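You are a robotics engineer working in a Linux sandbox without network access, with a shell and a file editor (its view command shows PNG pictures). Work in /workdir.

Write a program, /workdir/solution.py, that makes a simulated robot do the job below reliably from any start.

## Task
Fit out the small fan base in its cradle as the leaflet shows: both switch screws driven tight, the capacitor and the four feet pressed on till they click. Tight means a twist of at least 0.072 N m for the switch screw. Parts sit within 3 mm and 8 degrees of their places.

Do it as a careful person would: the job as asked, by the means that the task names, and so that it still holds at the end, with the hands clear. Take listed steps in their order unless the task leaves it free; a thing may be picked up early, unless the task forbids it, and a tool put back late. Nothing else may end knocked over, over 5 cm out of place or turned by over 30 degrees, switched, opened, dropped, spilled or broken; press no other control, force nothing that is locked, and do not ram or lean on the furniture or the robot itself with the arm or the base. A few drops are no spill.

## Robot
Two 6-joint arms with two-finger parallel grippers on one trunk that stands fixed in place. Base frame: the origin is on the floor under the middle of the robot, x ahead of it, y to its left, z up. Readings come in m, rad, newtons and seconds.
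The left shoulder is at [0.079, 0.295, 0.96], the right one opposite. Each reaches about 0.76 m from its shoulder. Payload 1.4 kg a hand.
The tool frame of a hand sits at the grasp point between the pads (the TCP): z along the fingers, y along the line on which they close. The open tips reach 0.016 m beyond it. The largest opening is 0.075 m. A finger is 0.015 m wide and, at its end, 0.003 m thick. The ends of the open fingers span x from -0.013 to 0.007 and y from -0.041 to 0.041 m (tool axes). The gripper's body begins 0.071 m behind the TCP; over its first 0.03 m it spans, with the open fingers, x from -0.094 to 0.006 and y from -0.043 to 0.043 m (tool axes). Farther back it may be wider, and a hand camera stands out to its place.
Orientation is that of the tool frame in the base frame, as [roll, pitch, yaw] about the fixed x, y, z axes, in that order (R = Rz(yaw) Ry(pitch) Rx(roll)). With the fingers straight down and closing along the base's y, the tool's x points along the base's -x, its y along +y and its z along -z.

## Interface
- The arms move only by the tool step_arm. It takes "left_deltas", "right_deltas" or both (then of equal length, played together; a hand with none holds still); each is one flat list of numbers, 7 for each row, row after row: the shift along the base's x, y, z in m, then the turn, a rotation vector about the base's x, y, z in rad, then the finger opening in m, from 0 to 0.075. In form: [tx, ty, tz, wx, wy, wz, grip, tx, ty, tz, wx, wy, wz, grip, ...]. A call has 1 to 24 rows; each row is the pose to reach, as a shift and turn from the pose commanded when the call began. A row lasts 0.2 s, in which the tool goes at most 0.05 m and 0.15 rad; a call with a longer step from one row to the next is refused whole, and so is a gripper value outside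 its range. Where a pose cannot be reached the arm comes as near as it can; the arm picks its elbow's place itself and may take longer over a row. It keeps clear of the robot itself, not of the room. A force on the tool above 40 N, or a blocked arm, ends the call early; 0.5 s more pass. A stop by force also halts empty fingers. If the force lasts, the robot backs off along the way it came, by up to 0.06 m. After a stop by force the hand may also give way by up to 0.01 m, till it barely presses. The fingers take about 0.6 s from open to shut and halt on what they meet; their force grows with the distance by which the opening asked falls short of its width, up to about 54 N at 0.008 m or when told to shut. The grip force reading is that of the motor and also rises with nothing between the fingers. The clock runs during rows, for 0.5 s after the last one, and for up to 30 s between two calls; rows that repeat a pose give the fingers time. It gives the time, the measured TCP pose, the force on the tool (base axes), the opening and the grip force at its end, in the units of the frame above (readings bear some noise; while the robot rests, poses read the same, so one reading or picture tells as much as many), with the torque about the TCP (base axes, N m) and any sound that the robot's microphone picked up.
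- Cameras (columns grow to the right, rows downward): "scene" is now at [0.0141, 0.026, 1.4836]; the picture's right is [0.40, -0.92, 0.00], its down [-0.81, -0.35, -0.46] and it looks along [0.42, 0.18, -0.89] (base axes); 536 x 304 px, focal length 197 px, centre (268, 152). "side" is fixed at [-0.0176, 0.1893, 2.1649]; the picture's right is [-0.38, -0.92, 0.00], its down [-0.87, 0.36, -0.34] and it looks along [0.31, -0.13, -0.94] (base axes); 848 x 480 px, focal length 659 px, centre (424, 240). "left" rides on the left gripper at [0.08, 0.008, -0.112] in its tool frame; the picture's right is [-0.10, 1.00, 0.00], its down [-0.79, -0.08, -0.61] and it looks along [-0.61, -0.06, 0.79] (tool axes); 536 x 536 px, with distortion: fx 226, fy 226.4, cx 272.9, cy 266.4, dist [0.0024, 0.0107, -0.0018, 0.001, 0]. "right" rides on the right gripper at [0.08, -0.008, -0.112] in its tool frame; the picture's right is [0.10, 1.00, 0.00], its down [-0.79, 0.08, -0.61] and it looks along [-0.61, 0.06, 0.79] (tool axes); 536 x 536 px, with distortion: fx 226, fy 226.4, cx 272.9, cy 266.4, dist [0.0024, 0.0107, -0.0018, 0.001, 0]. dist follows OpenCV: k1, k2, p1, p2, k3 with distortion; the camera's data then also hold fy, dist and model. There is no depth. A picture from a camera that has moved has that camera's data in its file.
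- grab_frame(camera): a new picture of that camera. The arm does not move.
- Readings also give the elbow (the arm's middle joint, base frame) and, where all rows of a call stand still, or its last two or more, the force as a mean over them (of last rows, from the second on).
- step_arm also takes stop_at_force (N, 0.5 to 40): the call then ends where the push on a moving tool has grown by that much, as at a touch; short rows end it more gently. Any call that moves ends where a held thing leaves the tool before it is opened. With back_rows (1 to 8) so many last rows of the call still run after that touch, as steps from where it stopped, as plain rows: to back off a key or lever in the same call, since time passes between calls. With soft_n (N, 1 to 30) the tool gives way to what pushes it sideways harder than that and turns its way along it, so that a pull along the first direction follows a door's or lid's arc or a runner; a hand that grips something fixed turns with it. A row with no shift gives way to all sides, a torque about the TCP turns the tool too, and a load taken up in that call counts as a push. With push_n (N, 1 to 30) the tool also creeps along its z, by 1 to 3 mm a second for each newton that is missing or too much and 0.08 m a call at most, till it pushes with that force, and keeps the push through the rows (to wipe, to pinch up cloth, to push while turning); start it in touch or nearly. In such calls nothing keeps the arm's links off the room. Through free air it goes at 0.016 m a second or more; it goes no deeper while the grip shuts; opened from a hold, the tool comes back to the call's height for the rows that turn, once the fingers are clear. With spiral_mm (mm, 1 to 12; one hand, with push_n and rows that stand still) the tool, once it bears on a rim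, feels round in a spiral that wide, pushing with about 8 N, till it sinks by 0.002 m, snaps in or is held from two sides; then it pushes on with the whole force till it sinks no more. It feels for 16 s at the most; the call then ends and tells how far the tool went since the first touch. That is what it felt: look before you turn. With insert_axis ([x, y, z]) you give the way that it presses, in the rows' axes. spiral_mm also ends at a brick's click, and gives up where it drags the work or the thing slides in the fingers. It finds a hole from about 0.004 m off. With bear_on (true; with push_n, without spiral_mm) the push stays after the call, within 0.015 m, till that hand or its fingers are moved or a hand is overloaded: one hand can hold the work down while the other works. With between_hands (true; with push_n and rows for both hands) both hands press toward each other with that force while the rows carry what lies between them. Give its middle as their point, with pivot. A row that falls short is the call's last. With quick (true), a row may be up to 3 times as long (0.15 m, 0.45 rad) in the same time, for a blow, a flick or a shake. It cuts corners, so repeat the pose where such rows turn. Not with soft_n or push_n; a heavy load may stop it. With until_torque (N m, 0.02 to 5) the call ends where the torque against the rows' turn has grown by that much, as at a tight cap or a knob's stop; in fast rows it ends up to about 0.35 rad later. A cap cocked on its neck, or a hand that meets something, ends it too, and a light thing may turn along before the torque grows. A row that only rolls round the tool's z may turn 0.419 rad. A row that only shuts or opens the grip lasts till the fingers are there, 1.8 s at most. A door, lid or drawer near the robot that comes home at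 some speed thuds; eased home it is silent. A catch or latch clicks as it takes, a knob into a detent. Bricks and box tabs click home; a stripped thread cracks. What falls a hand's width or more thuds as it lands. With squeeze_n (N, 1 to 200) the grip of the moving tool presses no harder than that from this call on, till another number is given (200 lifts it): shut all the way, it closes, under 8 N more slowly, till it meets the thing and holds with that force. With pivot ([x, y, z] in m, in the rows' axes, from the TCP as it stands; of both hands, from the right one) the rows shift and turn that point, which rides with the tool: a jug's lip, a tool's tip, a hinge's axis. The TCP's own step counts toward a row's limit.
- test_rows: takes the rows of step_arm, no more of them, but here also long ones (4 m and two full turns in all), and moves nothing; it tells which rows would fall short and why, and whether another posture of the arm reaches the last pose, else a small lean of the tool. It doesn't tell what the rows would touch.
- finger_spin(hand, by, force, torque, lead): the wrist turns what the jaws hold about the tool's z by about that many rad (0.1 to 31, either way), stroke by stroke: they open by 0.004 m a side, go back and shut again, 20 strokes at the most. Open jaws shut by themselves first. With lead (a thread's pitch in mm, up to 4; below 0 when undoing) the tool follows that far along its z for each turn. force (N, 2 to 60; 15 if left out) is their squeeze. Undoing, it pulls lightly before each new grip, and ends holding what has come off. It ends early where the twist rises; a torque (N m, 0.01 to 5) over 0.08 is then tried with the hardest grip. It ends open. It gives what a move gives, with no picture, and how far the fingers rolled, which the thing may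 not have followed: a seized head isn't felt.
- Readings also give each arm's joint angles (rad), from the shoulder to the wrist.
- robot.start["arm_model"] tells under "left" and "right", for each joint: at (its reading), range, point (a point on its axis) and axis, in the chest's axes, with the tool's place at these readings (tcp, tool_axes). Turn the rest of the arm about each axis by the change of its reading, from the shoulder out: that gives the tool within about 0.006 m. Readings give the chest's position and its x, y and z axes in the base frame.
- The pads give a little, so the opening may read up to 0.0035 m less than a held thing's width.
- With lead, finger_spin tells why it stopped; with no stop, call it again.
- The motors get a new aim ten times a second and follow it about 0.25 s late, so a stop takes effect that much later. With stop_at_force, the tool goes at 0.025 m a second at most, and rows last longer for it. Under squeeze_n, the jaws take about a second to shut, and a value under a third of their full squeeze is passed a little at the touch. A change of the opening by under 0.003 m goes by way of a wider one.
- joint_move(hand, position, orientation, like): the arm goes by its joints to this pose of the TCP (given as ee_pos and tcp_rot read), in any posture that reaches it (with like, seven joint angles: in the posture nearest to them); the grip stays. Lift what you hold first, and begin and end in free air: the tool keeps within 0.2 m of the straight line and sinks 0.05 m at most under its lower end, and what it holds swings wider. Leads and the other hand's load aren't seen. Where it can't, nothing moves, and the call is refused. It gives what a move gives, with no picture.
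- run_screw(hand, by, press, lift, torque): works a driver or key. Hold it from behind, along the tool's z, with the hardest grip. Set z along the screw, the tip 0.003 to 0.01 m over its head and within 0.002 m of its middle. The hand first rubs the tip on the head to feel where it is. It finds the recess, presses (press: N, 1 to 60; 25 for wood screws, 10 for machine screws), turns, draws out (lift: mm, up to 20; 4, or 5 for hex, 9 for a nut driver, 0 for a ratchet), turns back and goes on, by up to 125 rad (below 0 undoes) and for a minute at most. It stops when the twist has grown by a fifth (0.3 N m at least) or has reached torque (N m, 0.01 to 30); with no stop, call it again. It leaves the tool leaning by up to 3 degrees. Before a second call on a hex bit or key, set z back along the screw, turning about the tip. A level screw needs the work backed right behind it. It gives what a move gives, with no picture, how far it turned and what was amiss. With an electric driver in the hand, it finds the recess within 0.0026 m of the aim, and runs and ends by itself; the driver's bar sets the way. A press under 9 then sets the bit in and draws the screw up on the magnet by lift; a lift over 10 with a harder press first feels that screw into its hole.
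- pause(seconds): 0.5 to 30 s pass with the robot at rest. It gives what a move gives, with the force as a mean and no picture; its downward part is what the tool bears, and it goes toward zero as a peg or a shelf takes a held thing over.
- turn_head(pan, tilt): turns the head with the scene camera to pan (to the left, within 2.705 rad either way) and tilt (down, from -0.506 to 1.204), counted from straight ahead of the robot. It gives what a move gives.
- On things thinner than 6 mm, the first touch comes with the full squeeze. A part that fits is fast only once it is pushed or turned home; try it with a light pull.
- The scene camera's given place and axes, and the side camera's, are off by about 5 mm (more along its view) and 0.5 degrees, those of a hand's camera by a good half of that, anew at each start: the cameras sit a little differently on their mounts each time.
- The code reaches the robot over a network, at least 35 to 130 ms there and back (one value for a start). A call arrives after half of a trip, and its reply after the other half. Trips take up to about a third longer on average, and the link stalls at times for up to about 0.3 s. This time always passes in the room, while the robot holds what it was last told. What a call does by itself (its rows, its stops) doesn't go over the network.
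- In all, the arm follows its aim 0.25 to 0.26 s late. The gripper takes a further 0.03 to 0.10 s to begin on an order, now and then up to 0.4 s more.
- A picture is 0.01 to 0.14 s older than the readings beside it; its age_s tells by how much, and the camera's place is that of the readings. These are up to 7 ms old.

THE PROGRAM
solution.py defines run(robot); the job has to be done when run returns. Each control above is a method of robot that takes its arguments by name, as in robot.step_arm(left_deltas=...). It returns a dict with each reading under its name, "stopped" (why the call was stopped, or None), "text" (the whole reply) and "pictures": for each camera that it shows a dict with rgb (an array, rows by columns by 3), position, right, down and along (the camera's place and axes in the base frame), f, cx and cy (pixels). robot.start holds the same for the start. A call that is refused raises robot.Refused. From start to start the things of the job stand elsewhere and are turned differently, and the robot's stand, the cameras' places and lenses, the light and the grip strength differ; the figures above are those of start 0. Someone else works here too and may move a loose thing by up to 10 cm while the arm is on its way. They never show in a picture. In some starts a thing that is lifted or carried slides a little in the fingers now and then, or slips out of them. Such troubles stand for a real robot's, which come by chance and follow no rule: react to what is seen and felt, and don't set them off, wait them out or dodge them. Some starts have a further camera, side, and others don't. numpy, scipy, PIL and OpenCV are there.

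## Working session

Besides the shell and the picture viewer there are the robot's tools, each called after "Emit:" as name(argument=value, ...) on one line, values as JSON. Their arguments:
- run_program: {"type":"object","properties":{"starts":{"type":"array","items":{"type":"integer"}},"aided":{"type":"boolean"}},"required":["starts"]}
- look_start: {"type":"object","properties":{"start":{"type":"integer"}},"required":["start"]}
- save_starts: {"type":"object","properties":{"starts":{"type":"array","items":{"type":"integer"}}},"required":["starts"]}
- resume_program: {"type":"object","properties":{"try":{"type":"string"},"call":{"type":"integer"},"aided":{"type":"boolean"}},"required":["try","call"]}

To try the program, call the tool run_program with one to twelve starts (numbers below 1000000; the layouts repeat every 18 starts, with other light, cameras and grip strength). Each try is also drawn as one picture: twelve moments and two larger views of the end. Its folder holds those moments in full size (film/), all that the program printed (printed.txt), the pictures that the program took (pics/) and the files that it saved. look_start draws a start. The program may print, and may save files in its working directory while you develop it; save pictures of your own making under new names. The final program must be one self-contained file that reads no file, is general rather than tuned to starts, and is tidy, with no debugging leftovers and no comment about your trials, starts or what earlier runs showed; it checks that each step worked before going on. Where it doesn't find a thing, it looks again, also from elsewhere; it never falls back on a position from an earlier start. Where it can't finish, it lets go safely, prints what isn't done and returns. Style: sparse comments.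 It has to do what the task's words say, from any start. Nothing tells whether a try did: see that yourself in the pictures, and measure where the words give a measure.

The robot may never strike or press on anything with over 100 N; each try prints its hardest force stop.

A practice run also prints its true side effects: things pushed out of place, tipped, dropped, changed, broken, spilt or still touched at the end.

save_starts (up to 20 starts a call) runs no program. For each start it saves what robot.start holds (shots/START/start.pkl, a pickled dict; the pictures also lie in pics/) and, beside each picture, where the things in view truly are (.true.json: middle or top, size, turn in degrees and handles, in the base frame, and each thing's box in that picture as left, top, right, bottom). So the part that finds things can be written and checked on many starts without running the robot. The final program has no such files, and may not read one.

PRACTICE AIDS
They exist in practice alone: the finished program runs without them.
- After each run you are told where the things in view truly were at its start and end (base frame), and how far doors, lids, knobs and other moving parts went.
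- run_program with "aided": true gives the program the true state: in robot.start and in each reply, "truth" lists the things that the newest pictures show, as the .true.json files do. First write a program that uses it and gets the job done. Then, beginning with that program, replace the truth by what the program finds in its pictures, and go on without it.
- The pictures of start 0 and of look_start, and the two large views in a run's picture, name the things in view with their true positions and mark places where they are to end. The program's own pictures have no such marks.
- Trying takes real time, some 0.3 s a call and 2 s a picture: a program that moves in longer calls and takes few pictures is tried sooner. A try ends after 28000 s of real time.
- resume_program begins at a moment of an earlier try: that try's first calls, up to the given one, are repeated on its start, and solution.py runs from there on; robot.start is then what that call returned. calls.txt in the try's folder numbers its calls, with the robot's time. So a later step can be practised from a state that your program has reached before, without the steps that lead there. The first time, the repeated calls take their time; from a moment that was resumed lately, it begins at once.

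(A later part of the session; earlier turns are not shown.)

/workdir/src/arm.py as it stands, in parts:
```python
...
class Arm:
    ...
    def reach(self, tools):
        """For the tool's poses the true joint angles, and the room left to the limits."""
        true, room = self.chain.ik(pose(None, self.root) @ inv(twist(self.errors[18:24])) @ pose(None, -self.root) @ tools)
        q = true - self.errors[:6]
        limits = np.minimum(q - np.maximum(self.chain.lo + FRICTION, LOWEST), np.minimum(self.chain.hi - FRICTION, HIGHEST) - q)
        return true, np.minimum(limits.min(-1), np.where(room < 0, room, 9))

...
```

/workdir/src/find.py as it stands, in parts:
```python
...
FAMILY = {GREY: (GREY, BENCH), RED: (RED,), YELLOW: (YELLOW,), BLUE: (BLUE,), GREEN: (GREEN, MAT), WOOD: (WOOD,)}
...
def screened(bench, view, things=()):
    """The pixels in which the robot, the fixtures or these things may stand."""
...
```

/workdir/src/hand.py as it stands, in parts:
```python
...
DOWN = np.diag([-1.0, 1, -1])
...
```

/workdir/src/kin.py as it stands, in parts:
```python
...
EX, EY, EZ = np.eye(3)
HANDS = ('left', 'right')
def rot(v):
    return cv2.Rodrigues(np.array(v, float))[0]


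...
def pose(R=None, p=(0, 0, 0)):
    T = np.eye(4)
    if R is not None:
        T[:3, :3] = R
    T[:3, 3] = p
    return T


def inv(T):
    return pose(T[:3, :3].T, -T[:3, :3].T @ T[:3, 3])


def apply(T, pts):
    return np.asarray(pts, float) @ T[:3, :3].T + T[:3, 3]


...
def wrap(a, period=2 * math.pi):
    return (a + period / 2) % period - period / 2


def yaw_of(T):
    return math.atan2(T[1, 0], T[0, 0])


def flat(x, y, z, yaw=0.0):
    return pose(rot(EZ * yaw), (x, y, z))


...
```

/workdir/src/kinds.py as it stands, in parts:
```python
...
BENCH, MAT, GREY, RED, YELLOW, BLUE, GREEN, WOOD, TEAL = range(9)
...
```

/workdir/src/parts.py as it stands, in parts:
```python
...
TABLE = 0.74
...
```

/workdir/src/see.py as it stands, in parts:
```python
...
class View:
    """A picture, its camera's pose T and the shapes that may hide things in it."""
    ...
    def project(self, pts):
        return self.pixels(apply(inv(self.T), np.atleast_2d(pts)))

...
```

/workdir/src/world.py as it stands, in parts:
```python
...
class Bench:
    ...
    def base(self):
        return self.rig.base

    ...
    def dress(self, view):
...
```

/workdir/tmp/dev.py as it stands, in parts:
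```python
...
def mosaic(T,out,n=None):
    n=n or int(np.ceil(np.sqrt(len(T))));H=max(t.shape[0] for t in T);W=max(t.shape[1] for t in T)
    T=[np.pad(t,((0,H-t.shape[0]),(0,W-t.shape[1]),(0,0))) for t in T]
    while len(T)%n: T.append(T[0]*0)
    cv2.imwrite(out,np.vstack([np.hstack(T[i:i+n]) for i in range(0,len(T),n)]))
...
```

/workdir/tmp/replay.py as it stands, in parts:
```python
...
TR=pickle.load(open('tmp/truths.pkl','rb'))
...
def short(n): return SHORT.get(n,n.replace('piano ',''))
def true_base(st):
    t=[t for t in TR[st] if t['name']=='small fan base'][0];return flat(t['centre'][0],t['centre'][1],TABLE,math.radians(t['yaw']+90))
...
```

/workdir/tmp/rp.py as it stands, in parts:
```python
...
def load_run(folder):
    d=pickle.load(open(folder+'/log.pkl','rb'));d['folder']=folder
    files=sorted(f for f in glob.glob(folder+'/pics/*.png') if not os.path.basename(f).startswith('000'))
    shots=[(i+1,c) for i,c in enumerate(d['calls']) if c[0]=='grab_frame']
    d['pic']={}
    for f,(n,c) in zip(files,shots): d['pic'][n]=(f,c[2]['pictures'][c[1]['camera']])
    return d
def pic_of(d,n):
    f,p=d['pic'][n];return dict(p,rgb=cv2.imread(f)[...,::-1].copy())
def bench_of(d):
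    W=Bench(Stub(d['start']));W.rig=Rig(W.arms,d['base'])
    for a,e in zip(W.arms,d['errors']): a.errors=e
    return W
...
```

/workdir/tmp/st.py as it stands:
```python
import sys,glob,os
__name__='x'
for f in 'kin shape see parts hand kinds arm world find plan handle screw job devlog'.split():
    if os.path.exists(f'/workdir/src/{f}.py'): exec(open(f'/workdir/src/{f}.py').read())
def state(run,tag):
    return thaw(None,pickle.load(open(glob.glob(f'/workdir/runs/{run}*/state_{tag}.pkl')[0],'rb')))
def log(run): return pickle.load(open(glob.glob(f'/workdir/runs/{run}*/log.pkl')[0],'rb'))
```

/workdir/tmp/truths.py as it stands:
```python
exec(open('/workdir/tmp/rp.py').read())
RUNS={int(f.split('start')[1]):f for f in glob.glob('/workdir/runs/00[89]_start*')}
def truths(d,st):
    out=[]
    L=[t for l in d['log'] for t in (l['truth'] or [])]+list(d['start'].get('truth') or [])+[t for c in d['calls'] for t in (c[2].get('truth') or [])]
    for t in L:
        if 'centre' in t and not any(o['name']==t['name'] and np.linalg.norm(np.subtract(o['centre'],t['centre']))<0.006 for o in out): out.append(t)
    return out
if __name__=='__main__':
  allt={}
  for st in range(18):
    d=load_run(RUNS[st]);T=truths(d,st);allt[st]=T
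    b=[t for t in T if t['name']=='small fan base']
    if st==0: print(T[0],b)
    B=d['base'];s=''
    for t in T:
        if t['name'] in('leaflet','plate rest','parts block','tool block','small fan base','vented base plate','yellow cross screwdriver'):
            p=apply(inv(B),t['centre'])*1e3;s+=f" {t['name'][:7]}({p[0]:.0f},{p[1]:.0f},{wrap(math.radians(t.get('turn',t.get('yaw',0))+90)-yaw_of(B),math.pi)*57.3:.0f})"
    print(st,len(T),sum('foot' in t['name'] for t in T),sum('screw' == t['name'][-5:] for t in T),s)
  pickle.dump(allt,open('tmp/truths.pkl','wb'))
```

```bash
cd /workdir; cat runs/011_start9/log.txt; grep -v "root" tmp/top.txt | head -60; ls runs/011_start9
```

```text
39 0s move red key left cost 0.3 tilt [11.9 12. ] None 0.0
42 86s confirm red key share 0.87 presence 0.99 [-2.6 -0.5  0.3]
45 96s take red key left off 0.9 [ 0.2 -0.   0.1  0.   3.3  0. ] gap 13.0 of 13.7 58.1
52 116s gauge [0.88 0.57] base [0.97 0.97] part [  0.1   0.2   2.2 -10.3  -1.2  -1.3] base [-1.9  1.  -0.2  4.9  0.2 -1.4] sd [0.34 0.33 0.46]
53 120s   above [ 0.2  0.8 13.6  0.6  0.2  1.7]
54 124s   above [ 1.2 -0.8 15.1 -1.4 -2.6  1.1]
55 127s   above [-0.6  0.1 15.6  0.7  0.2  1.7]
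56 131s   above [-0.3 -0.2 14.2 -1.5  2.2 -2.7]
57 136s   in [0.5 0.4 5.1 3.8 1.9 4. ] [1.9, 0.9, -1.1] 
58 140s   seat [0.2 0.  0.2 1.9 5.9 3. ] [0.1, -0.9, 3.5] 
61 146s CHECKPOINT 0
61 146s move white key left cost 0.3 tilt [17.9 18. ] None 0.0
66 165s confirm white key share 0.03 presence 0.00 [-0.03 -0.25  0.01]
66 165s move white key left cost 0.3 tilt [17.9 18. ] None 0.0
69 171s confirm white key share 0.07 presence 0.00 [-3.5 -4.   0. ]
69 171s move white key left cost 0.3 tilt [17.9 18. ] None 0.0
72 177s confirm white key share 0.03 presence 0.00 [-0.7 -2.   0. ]
72 177s move white key left cost 0.3 tilt [17.9 18. ] None 0.0
75 182s confirm white key share 0.03 presence 0.00 [ 1.3 -1.5  0.1]
75 182s move white key left cost 0.3 tilt [17.9 18. ] None 0.0
78 188s confirm white key share 0.03 presence 0.00 [-1.7 -1.3  0. ]
78 188s move white key left cost 0.3 tilt [17.9 18. ] None 0.0
81 194s confirm white key share 0.03 presence 0.00 [-1.7 -0.8 -0. ]
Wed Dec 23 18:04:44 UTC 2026
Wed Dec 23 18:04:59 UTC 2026
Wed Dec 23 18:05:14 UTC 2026
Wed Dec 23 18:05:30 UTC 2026
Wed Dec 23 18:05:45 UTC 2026
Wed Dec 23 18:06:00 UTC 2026
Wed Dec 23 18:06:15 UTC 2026
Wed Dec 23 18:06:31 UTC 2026
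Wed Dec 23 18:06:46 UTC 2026
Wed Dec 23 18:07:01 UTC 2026
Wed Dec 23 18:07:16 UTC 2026
 3983 agent     20   0    8484   5596   3340 R   4.9   0.1   0:00.01 top
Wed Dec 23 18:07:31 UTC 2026
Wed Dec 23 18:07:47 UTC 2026
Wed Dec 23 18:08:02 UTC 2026
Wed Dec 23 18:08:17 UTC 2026
calls.txt
dbg_0042_0.jpg
dbg_0052_0.jpg
dbg_0052_1.jpg
dbg_0066_0.jpg
dbg_0069_0.jpg
dbg_0072_0.jpg
dbg_0075_0.jpg
dbg_0078_0.jpg
dbg_0081_0.jpg
film
film.png
log.pkl
log.txt
pics
printed.txt
solution.py
state_0.pkl
```

```bash
cd /workdir; head -40 tmp/top.txt | cut -c1-100; for d in runs/008_* runs/009_* runs/011*; do echo $d $(stat -c %y $d/solution.py | cut -c12-19) $(stat -c %y $d/printed.txt | cut -c12-19) $(tail -1 $d/calls.txt) $(grep -c grab $d/calls.txt); done; python - <<'E'
import cv2,numpy as np
T=[cv2.imread(f'/workdir/runs/011_start9/dbg_{n}.jpg') for n in ('0042_0','0052_0','0052_1')]
cv2.imwrite('/workdir/tmp/a.png',np.hstack(T))
E
```

```text
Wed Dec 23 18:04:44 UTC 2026
    1 root      10 -10   65400  13196   9920 S   0.0   0.3   0:28.15 process_a+
    2 root      20   0       0      0      0 S   0.0   0.0   0:00.00 kthreadd
    3 root      20   0       0      0      0 S   0.0   0.0   0:00.00 pool_work+
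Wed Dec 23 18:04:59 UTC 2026
    1 root      10 -10   65928  13668   9920 S   0.0   0.3   0:28.21 process_a+
    2 root      20   0       0      0      0 S   0.0   0.0   0:00.00 kthreadd
    3 root      20   0       0      0      0 S   0.0   0.0   0:00.00 pool_work+
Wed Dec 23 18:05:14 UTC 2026
    1 root      10 -10   65412  13204   9920 S   0.0   0.3   0:28.23 process_a+
    2 root      20   0       0      0      0 S   0.0   0.0   0:00.00 kthreadd
    3 root      20   0       0      0      0 S   0.0   0.0   0:00.00 pool_work+
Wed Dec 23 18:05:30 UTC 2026
    1 root      10 -10   65412  13204   9920 S   0.0   0.3   0:28.27 process_a+
    2 root      20   0       0      0      0 S   0.0   0.0   0:00.00 kthreadd
    3 root      20   0       0      0      0 S   0.0   0.0   0:00.00 pool_work+
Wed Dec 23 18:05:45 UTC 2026
    1 root      10 -10   65412  13204   9920 S   0.0   0.3   0:28.30 process_a+
    2 root      20   0       0      0      0 S   0.0   0.0   0:00.00 kthreadd
    3 root      20   0       0      0      0 S   0.0   0.0   0:00.00 pool_work+
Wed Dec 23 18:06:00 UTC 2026
    1 root      10 -10   66192  13600   9920 S   0.0   0.3   0:28.33 process_a+
    2 root      20   0       0      0      0 S   0.0   0.0   0:00.00 kthreadd
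    3 root      20   0       0      0      0 S   0.0   0.0   0:00.00 pool_work+
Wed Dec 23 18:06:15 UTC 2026
    1 root      10 -10   66516  13968   9920 S   0.0   0.3   0:28.38 process_a+
    2 root      20   0       0      0      0 S   0.0   0.0   0:00.00 kthreadd
    3 root      20   0       0      0      0 S   0.0   0.0   0:00.00 pool_work+
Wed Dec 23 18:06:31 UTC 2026
    1 root      10 -10   66516  13976   9920 S   0.0   0.3   0:28.41 process_a+
    2 root      20   0       0      0      0 S   0.0   0.0   0:00.00 kthreadd
    3 root      20   0       0      0      0 S   0.0   0.0   0:00.00 pool_work+
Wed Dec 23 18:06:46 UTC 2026
    1 root      10 -10   66516  13980   9920 S   0.0   0.3   0:28.46 process_a+
    2 root      20   0       0      0      0 S   0.0   0.0   0:00.00 kthreadd
    3 root      20   0       0      0      0 S   0.0   0.0   0:00.00 pool_work+
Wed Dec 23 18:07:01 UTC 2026
    1 root      10 -10   66516  13988   9920 S   0.0   0.3   0:28.50 process_a+
    2 root      20   0       0      0      0 S   0.0   0.0   0:00.00 kthreadd
    3 root      20   0       0      0      0 S   0.0   0.0   0:00.00 pool_work+
runs/008_start0 17:18:21 17:19:57 45 88.3 s step_arm 18
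runs/008_start1 17:18:53 17:20:37 45 88.4 s step_arm 18
runs/008_start2 17:18:54 17:20:23 40 75.8 s step_arm 16
runs/008_start3 17:18:53 17:20:38 46 90.9 s step_arm 18
runs/008_start4 17:18:20 17:20:01 46 88.2 s step_arm 18
runs/008_start5 17:19:25 17:21:07 45 87.8 s step_arm 18
runs/008_start6 17:18:51 17:20:36 44 91.8 s step_arm 18
runs/008_start7 17:18:22 17:20:12 46 100.4 s step_arm 18
runs/008_start8 17:18:22 17:20:06 45 92.8 s step_arm 18
runs/009_start10 17:23:09 17:25:02 47 105.6 s step_arm 18
runs/009_start11 17:22:40 17:24:23 45 86.7 s step_arm 18
runs/009_start12 17:22:46 17:24:41 49 97.3 s step_arm 19
runs/009_start13 17:22:45 17:24:32 47 97.3 s step_arm 18
runs/009_start14 17:22:12 17:23:54 46 88.9 s step_arm 19
runs/009_start15 17:22:11 17:23:54 45 90.9 s step_arm 18
runs/009_start16 17:22:14 17:23:55 45 87.5 s step_arm 19
runs/009_start17 17:22:41 17:24:35 51 99.5 s step_arm 19
runs/009_start9 17:22:13 17:23:45 40 76.4 s step_arm 16
runs/011_start9 18:04:55 18:07:56 81 194.0 s grab_frame 24
```

View /workdir/tmp/a.png

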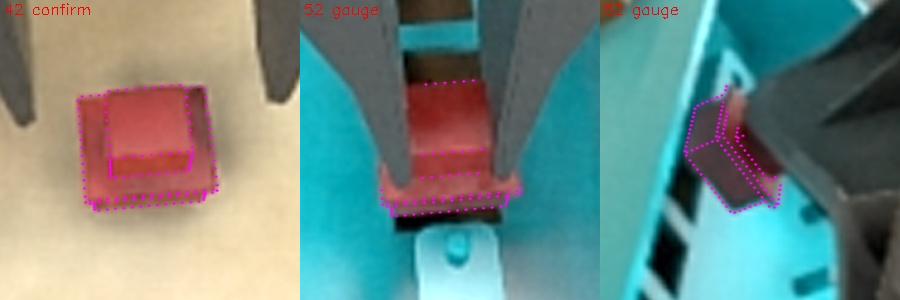

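```bash
cd /workdir; cat > tmp/t.py <<'E'
exec(open('tmp/st.py').read())
for r in ('010','011'):
  L=log(r)
  for i,(k,kw,o) in enumerate(L['calls']):
    for t in o.get('truth') or []:
        if t['name'] in('white piano key',) and k=='grab_frame': print(r,i+1,k,o['t'],np.array(t['centre'])*1e3)
print([ (t['name'],{k:v for k,v in t.items() if k!='name'}) for t in L['calls'][-1][2]['truth'][:3]])
print(L['calls'][5][2]['text'])
E
python tmp/t.py; cat tmp/tfind.py; cat tmp/tplan.py; cat tmp/rp.py
```

```text
import os;os.environ['SRC']='kin shape see parts hand kinds arm world find'
__name__='x'
exec(open('/workdir/tmp/truths.py').read())
TR=pickle.load(open('tmp/truths.pkl','rb'))
SHORT={'ballast weight':'weight','cord grommet':'grommet','piano switch':'switch','push-in foot':'foot','run capacitor':'capacitor','switch screw':'screw','terminal block':'terminal','vented base plate':'plate','yellow cross screwdriver':'driver'}
def short(n): return SHORT.get(n,n.replace('piano ',''))
def true_base(st):
    t=[t for t in TR[st] if t['name']=='small fan base'][0];return flat(t['centre'][0],t['centre'][1],TABLE,math.radians(t['yaw']+90))
def survey(st):
    d=load_run(RUNS[st]);W=bench_of(d);S=[]
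    for a in W.arms: a.tint=np.array([0.12,-0.23])
    for i,l in enumerate(d['log']):
        v=view_of(d,W,l);sort_colours(v);v.i=i
        hid=np.zeros(v.odd.shape,np.uint8);paint(v,hid,*v.hiders[0][:2]);hid=grown(hid,5).astype(np.uint8)
        paint(v,hid,BASE,W.base);paint(v,hid,CRADLE,W.base);v.hiders.append((BASE,W.base,0));v.hiders.append((CRADLE,W.base,0))
        lf=paint(v,hid*0,LEAFLET,W.base)
        hid=grown(hid,1)|(grown(lf,2)&(v.colour!=YELLOW)&(v.colour!=WOOD)&(v.colour!=BENCH))
        def where(p):
            x,y,_=apply(inv(W.base),p);return -0.33<x<0.3 and -0.55<y<0.42 and np.linalg.norm(p-v.T[:3,3])<0.5
        S+=sightings(v,list(KINDS),hid,where)
    return d,W,S
if sys.argv[1:]:
  out={}
  for st in map(int,sys.argv[1:]):
    t=time.time();d,W,S=survey(st);M=W.base@inv(true_base(st))
    F=agree(S,{n:NUMBER.get(n,1) for n in KINDS});txt=f'{st}:'
    for s in F:
        e,th=min([(np.linalg.norm((apply(M,t['centre'])-s.at)[:2]),t) for t in TR[st] if short(t['name'])==s.name]+[(9,{})],key=lambda x:x[0])
        bad=0.006<e<9 or (s.rest>0)!=(th.get('tilt',0)>20) 
        if bad or s.merit<6 or s.rest: txt+=f" [{s.name} r{s.rest} m{s.merit:.1f} s{s.score:.2f} e{e*1e3:.0f} t{th.get('tilt')} {(apply(inv(W.base),s.at)[:2]*1e3).round()}]"
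    print(txt,'missing',[n for n in KINDS if sum(s.name==n for s in F)<NUMBER.get(n,1)],flush=True)
    pickle.dump(([(s.name,s.rest,s.T) for s in F],W.base),open(f'tmp/found{st}.pkl','wb'))
exec(open('/workdir/tmp/replay.py').read())
for st in map(int,sys.argv[1:]):
    t0=time.time();W=true_bench(st);txt=f'{st}:';
    cv2.imwrite(f'tmp/clut{st}.png',(255-((W.clutter.field<0).sum(2)*25).clip(0,255)).astype(np.uint8)[::-1,::-1])
    for seat in SEATS:
        L=[t for t in W.things if t.name==seat.name and not t.fitted]
        if not L: txt+=f' NO {seat.name}';continue
        th=min(L,key=lambda t:np.linalg.norm(t.at-apply(W.base,seat.T[:3,3])));way=''
        for k in range(5):
            m=next_move(W,th,seat)
            if m is None: way+='FAIL'+str((np.hypot(*(th.at-W.arms[0].root)[:2])).round(2))+'/'+str((np.hypot(*(th.at-W.arms[1].root)[:2])).round(2));break
            tl=lambda T:round(math.degrees(math.acos(-T[2,2])))
            way+=f"{m.arm.name[0].upper()}{tl(m.take)}>{tl(m.put)}"+(f'd{m.drop*1e3:.0f}' if m.drop else '')+(f'({m.cost:.0f})' if m.cost>6 and k==0 else '')
            th.T=m.put@inv(th.kind.grips[0][m.grip]);th.rest=m.rest
            if m.rest is None: break
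        th.T=W.base@seat.T;th.fitted=True;txt+=f' {seat.name[:3]}:{way}'
    print(txt,round(time.time()-t0),flush=True)
import os
os.environ.setdefault('SRC','kin shape see parts hand arm world')
exec(open('/workdir/tmp/dev.py').read())
class Stub:
    Refused=RuntimeError
    def __init__(s,start): s.start=start
def load_run(folder):
    d=pickle.load(open(folder+'/log.pkl','rb'));d['folder']=folder
    files=sorted(f for f in glob.glob(folder+'/pics/*.png') if not os.path.basename(f).startswith('000'))
    shots=[(i+1,c) for i,c in enumerate(d['calls']) if c[0]=='grab_frame']
    d['pic']={}
    for f,(n,c) in zip(files,shots): d['pic'][n]=(f,c[2]['pictures'][c[1]['camera']])
    return d
def pic_of(d,n):
    f,p=d['pic'][n];return dict(p,rgb=cv2.imread(f)[...,::-1].copy())
def bench_of(d):
    W=Bench(Stub(d['start']));W.rig=Rig(W.arms,d['base'])
    for a,e in zip(W.arms,d['errors']): a.errors=e
    return W
def view_of(d,W,l):
    v=View(pic_of(d,l['call']));v.arm=W.arms[HANDS.index(l['arm'])];v.q,v.play,v.gap=l['q'],l['play'],l['gap'];W.dress(v);return vTraceback (most recent call last):
  File "/workdir/tmp/t.py", line 6, in <module>
    if t['name'] in('white piano key',) and k=='grab_frame': print(r,i+1,k,o['t'],np.array(t['centre'])*1e3)
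                                                                           ~^^^^^
KeyError: 't'
```

```bash
cd /workdir; sed -i "s/o\['t'\],//" tmp/t.py; python tmp/t.py
```

```text
010 6 grab_frame [242. 302. 753.]
010 8 grab_frame [242. 302. 753.]
010 10 grab_frame [242. 302. 753.]
010 12 grab_frame [242. 302. 753.]
010 14 grab_frame [242. 302. 753.]
010 16 grab_frame [242. 302. 753.]
010 18 grab_frame [242. 302. 753.]
010 20 grab_frame [242. 302. 753.]
010 22 grab_frame [242. 302. 753.]
010 24 grab_frame [242. 302. 753.]
010 28 grab_frame [242. 302. 753.]
010 30 grab_frame [242. 302. 753.]
010 32 grab_frame [242. 302. 753.]
010 34 grab_frame [242. 302. 753.]
010 37 grab_frame [242. 302. 753.]
011 3 grab_frame [242. 302. 753.]
011 12 grab_frame [242. 302. 753.]
011 13 grab_frame [242. 302. 753.]
011 27 grab_frame [211. 347. 753.]
011 30 grab_frame [211. 347. 753.]
011 33 grab_frame [211. 347. 753.]
011 36 grab_frame [211. 347. 753.]
011 39 grab_frame [211. 347. 753.]
011 42 grab_frame [211. 347. 753.]
[('red piano key', {'centre': [0.324, 0.497, 0.78], 'size': [0.019, 0.023, 0.026], 'yaw': -45.0, 'tilt': 0, 'foot_top_z': [0.767, 0.793]}), ('white piano key', {'centre': [0.211, 0.347, 0.753], 'size': [0.019, 0.023, 0.026], 'yaw': -14.0, 'tilt': 0, 'foot_top_z': [0.74, 0.766]}), ('yellow piano key', {'centre': [0.326, 0.398, 0.753], 'size': [0.019, 0.023, 0.026], 'yaw': 47.0, 'tilt': 0, 'foot_top_z': [0.74, 0.766]})]
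t: 95.5
left_ee_pos: [0.3696, 0.3208, 0.7712]
left_tcp_rot: [-3.129, -0.171, -3.039]
left_wrist_force: [1.0, 0.4, -0.2]
left_mean force: [1.65, 0.37, -0.05]
left_ft_torque: [0.01, 0.06, 0.0]
left_finger_gap: 0.013
left_grasp_force: 58.1
left_joint angles: [-0.079, 0.73, 0.0, 1.749, 0.833, 1.555, 0.023]
left_elbow: [0.255, 0.316, 1.1572]
right_ee_pos: [0.2349, -0.5461, 1.0825]
right_tcp_rot: [3.135, 0.497, 2.181]
right_wrist_force: [2.7, -1.9, 2.4]
right_mean force: [2.38, -2.16, 2.58]
right_ft_torque: [-0.1, -0.01, -0.12]
right_finger_gap: 0.075
right_grasp_force: 0.1
right_joint angles: [-0.956, -0.11, 0.0, 1.546, 1.206, 1.566, 0.003]
right_elbow: [0.055, -0.293, 1.2218]
left joints allow a turn about the tool's z of: [2.094, -2.094]
chest position: [0.0001, -0.0, 0.9601]
chest axes: [[1.0, 0.0, 0.0], [0.0, 1.0, 0.0], [0.0, 0.0, 1.0]]
head pan, tilt: [0.977, 0.958]
```

```bash
cd /workdir; cat tmp/truths.py | head -30; cat > tmp/t.py <<'E'
exec(open('/workdir/tmp/replay.py').read())
T=[]
for st in (0,9,5,12):
    d=load_run(RUNS[st]);W=bench_of(d);M=W.base@inv(true_base(st))
    pl=[t for t in TR[st] if short(t['name'])=='plate'][0];c=apply(M,pl['centre'])
    best=None
    for l in d['log']:
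        v=View(pic_of(d,l['call']));v.arm=W.arms[HANDS.index(l['arm'])];v.q,v.play,v.gap=l['q'],l['play'],l['gap'];v.beside=(flat(0,0,3),0.075);W.dress(v)
        uv=v.project(c)[0];e=np.linalg.norm(uv-(268,330))
        if best is None or e<best[0]: best=(e,v)
    v=best[1];h=screened(W,v);im=v.rgb[...,::-1].copy();im[h]=im[h]*0.5+np.array([0,0,120]);im[v.odd&~h&np.isin(v.colour,FAMILY[GREY])]=(255,0,0)
    T+=[cv2.resize(v.rgb[::-1,::-1,::-1],(360,360)),cv2.resize(im[::-1,::-1],(360,360))]
mosaic(T,'tmp/a.png',4)
for st in range(18):
    B=inv(true_base(st));print(st,[(short(t['name']),(apply(B,t['centre'])[:2]*1e3).round().tolist(),round(wrap(t['yaw']+90-math.degrees(yaw_of(true_base(st))),180))) for t in TR[st] if short(t['name']) in('plate','plate rest','driver')])
E
python tmp/t.py
```

```text
exec(open('/workdir/tmp/rp.py').read())
RUNS={int(f.split('start')[1]):f for f in glob.glob('/workdir/runs/00[89]_start*')}
def truths(d,st):
    out=[]
    L=[t for l in d['log'] for t in (l['truth'] or [])]+list(d['start'].get('truth') or [])+[t for c in d['calls'] for t in (c[2].get('truth') or [])]
    for t in L:
        if 'centre' in t and not any(o['name']==t['name'] and np.linalg.norm(np.subtract(o['centre'],t['centre']))<0.006 for o in out): out.append(t)
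    return out
if __name__=='__main__':
  allt={}
  for st in range(18):
    d=load_run(RUNS[st]);T=truths(d,st);allt[st]=T
    b=[t for t in T if t['name']=='small fan base']
    if st==0: print(T[0],b)
    B=d['base'];s=''
    for t in T:
        if t['name'] in('leaflet','plate rest','parts block','tool block','small fan base','vented base plate','yellow cross screwdriver'):
            p=apply(inv(B),t['centre'])*1e3;s+=f" {t['name'][:7]}({p[0]:.0f},{p[1]:.0f},{wrap(math.radians(t.get('turn',t.get('yaw',0))+90)-yaw_of(B),math.pi)*57.3:.0f})"
    print(st,len(T),sum('foot' in t['name'] for t in T),sum('screw' == t['name'][-5:] for t in T),s)
  pickle.dump(allt,open('tmp/truths.pkl','wb'))
0 [('plate', [7.0, 282.0], 21), ('plate rest', [10.0, 225.0], 0), ('driver', [103.0, -299.0], 1)]
1 [('plate', [-19.0, 290.0], 12), ('driver', [58.0, -280.0], 4)]
2 [('plate', [12.0, 286.0], -68), ('plate rest', [10.0, 225.0], 0)]
3 [('plate', [-22.0, 308.0], 33)]
4 [('plate', [38.0, 224.0], -89)]
5 [('plate', [16.0, 284.0], -14), ('driver', [115.0, -312.0], -26)]
6 [('plate', [39.0, 306.0], 5), ('plate rest', [10.0, 225.0], 0), ('driver', [121.0, -309.0], 18)]
7 [('plate', [18.0, 257.0], -14), ('driver', [127.0, -274.0], -25), ('plate rest', [10.0, 225.0], 0)]
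8 [('plate', [49.0, 220.0], 7), ('driver', [135.0, -304.0], 12)]
9 [('plate', [24.0, 303.0], 61), ('plate rest', [10.0, 225.0], 0)]
10 [('plate', [41.0, 273.0], 14), ('driver', [100.0, -298.0], -13)]
11 [('plate', [13.0, 260.0], 17), ('driver', [130.0, -303.0], -29)]
12 [('plate', [19.0, 311.0], 3), ('plate rest', [10.0, 225.0], 0), ('driver', [75.0, -231.0], -17)]
13 [('plate', [-7.0, 256.0], -81), ('plate rest', [10.0, 225.0], 0), ('driver', [155.0, -274.0], -3)]
14 [('plate', [31.0, 236.0], -90), ('driver', [145.0, -299.0], 29)]
15 [('plate', [24.0, 242.0], 81), ('driver', [76.0, -316.0], 14)]
16 [('plate', [18.0, 310.0], -8), ('plate rest', [54.0, 218.0], -1), ('driver', [65.0, -320.0], 33)]
17 [('plate', [37.0, 237.0], -24), ('driver', [95.0, -318.0], 8), ('plate rest', [10.0, 225.0], 0)]
```

View /workdir/tmp/a.png

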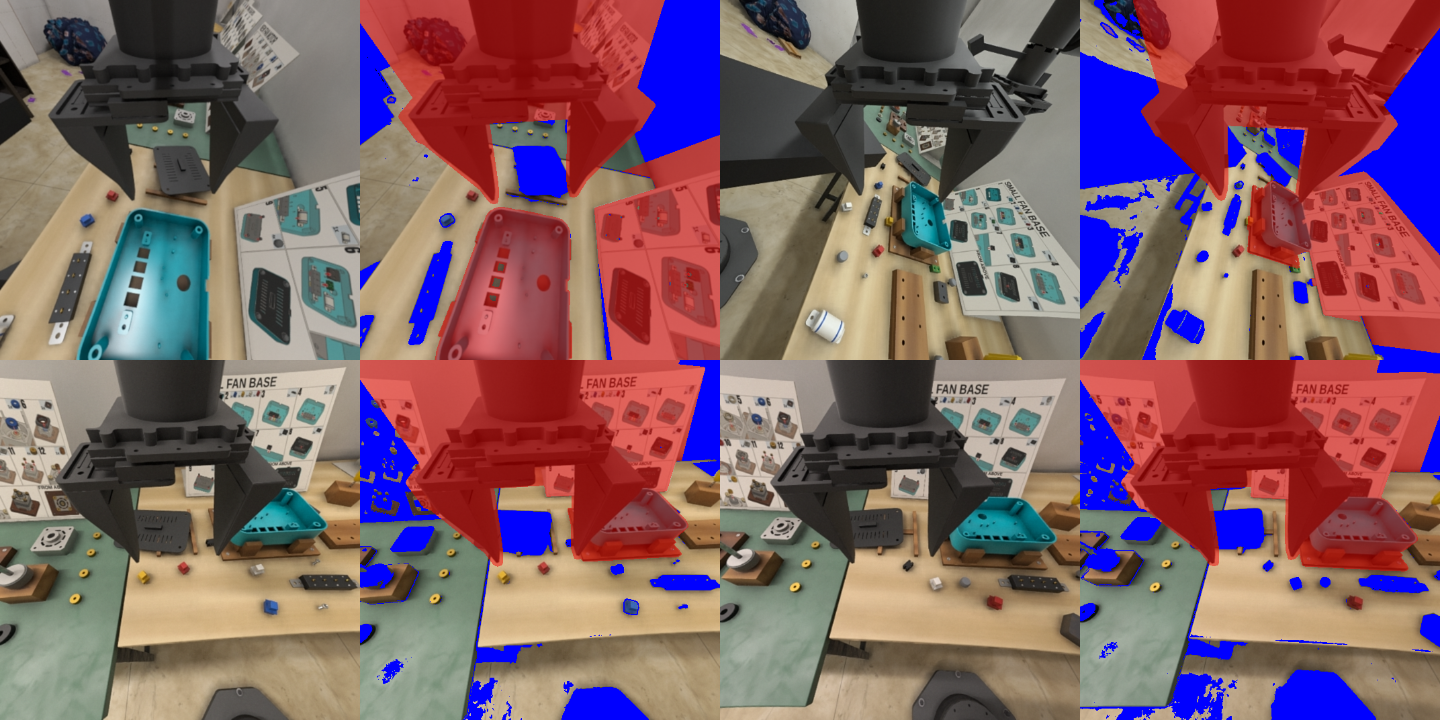

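```bash
cd /workdir; cat > tmp/t.py <<'E'
exec(open('/workdir/tmp/replay.py').read())
W=bench_of(load_run(RUNS[0]))
for a in W.arms: a.errors=Arm.USUAL*0
print(W.arms[0].chain.lo,W.arms[0].chain.hi,W.arms[0].chain.wrist_in_tool)
def sweep(arm,p,al):
    psi=np.radians(np.arange(-180,180,3.));h=math.atan2(*(p-arm.root)[1::-1])
    T=np.array([pose(rot(EZ*(h+s))@rot(-EY*math.radians(al))@DOWN,p) for s in psi])
    ok=arm.reach(T)[1]>0.04
    best=c=0
    for o in ok: c=c+1 if o else 0;best=max(best,c)
    return best*3
AL=(0,10,20,30,45,60,75)
print(AL)
for st in range(18):
    B=true_base(st);dr=[t['centre'] for t in TR[st] if short(t['name'])=='driver']
    s=f'{st:2d} '
    for arm in W.arms:
        s+=arm.name[0].upper()+' scr '+' '.join('%3d'%min(sweep(arm,apply(B,(-.034,y,0.058+0.112)),al) for y in(.061,-.061)) for al in AL)
        if dr: s+=' drv '+' '.join('%3d'%sweep(arm,np.r_[dr[0][:2],TABLE+0.118],al) for al in AL)+' | '
    print(s)
E
python tmp/t.py
```

```text
[-2.58 -1.54  0.03 -1.54  0.03 -2.06] [3.02 2.06 3.05 1.54 3.11 2.06] [-0.04  0.   -0.17]
(0, 10, 20, 30, 45, 60, 75)
 0 L scr   0   0 105 141 153 153 153 drv   0   0   0   0   0   0   0 | R scr   0   0   0   0   0  54  93 drv   0   0   0   0  81 117 129 | 
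 1 L scr   0   0 105 141 153 153 153 drv   0   0   0   0   0  15  75 | R scr   0   0   0   0   0  54  93 drv   0   0   0  63 117 135 141 | 
 2 L scr 243 231 225 213 189  48  21R scr   0   0   0   0   0   0   0
 3 L scr  39 207 183 177 171 165  54R scr   0   0   0   0   0  87 111
 4 L scr  39 207 183 177 171 165  54R scr   0   0   0   0   0  87 111
 5 L scr   0   0   0   0  81 117 129 drv   0   0   0   0   0   0   0 | R scr   0   0   0   0   0  87 111 drv   0   0   0   0   0  81 105 | 
 6 L scr  72 231 207 189 177 165  48 drv   0   0   0   0   0  21  75 | R scr   0   0   0   0   0  45  87 drv   0   0   0   0 105 123 135 | 
 7 L scr   0   0   0  69 123 135 141 drv   0   0   0   0   0   0   0 | R scr   0   0   0   0   0   0  63 drv   0   0   0   0   0  45  87 | 
 8 L scr   0   0 105 141 153 153 153 drv   0   0   0   0   0   0   0 | R scr   0   0   0   0   0  54  93 drv   0   0   0   0  39  93 117 | 
 9 L scr 243 231 225 207 189  42  18R scr   0   0   0   0   0   0   0
10 L scr   0   0   0   0 105 129 135 drv   0   0   0   0   0   0   0 | R scr   0   0   0   0   0  51  93 drv   0   0   0   0  12  87 111 | 
11 L scr  72 231 207 189 177 165  48 drv   0   0   0   0   0   0  75 | R scr   0   0   0   0   0  45  87 drv   0   0   0   0  93 117 135 | 
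12 L scr   6   0 153 159 159 159  66 drv   0   0   0   0   0  63  93 | R scr   0   0   0   0  75 111 129 drv   0   0  27 123 141 147 147 | 
13 L scr   0   0   0  69 123 135 141 drv   0   0   0   0   0   0   0 | R scr   0   0   0   0   0   0  63 drv   0   0   0   0   0   0  57 | 
14 L scr 243 231 225 201 183  69  33 drv   0   0   0   0   0   0  75 | R scr   0   0   0   0  69 111 129 drv   0   0   0  99 132 141 147 | 
15 L scr   0   0 105 141 153 153 153 drv   0   0   0   0   0   0  21 | R scr   0   0   0   0   0  54  93 drv   0   0   0  39 111 129 141 | 
16 L scr   0   0  69 129 147 153 153 drv   0   0   0   0   0   0   0 | R scr   0   0   0  15 111 129 141 drv  18   0 159 165 165 159 153 | 
17 L scr   0   0   0  63 117 135 141 drv   0   0   0   0   0   0   0 | R scr   0   0   0   0  75 111 129 drv   0   0   0   0 105 129 135 | 
```

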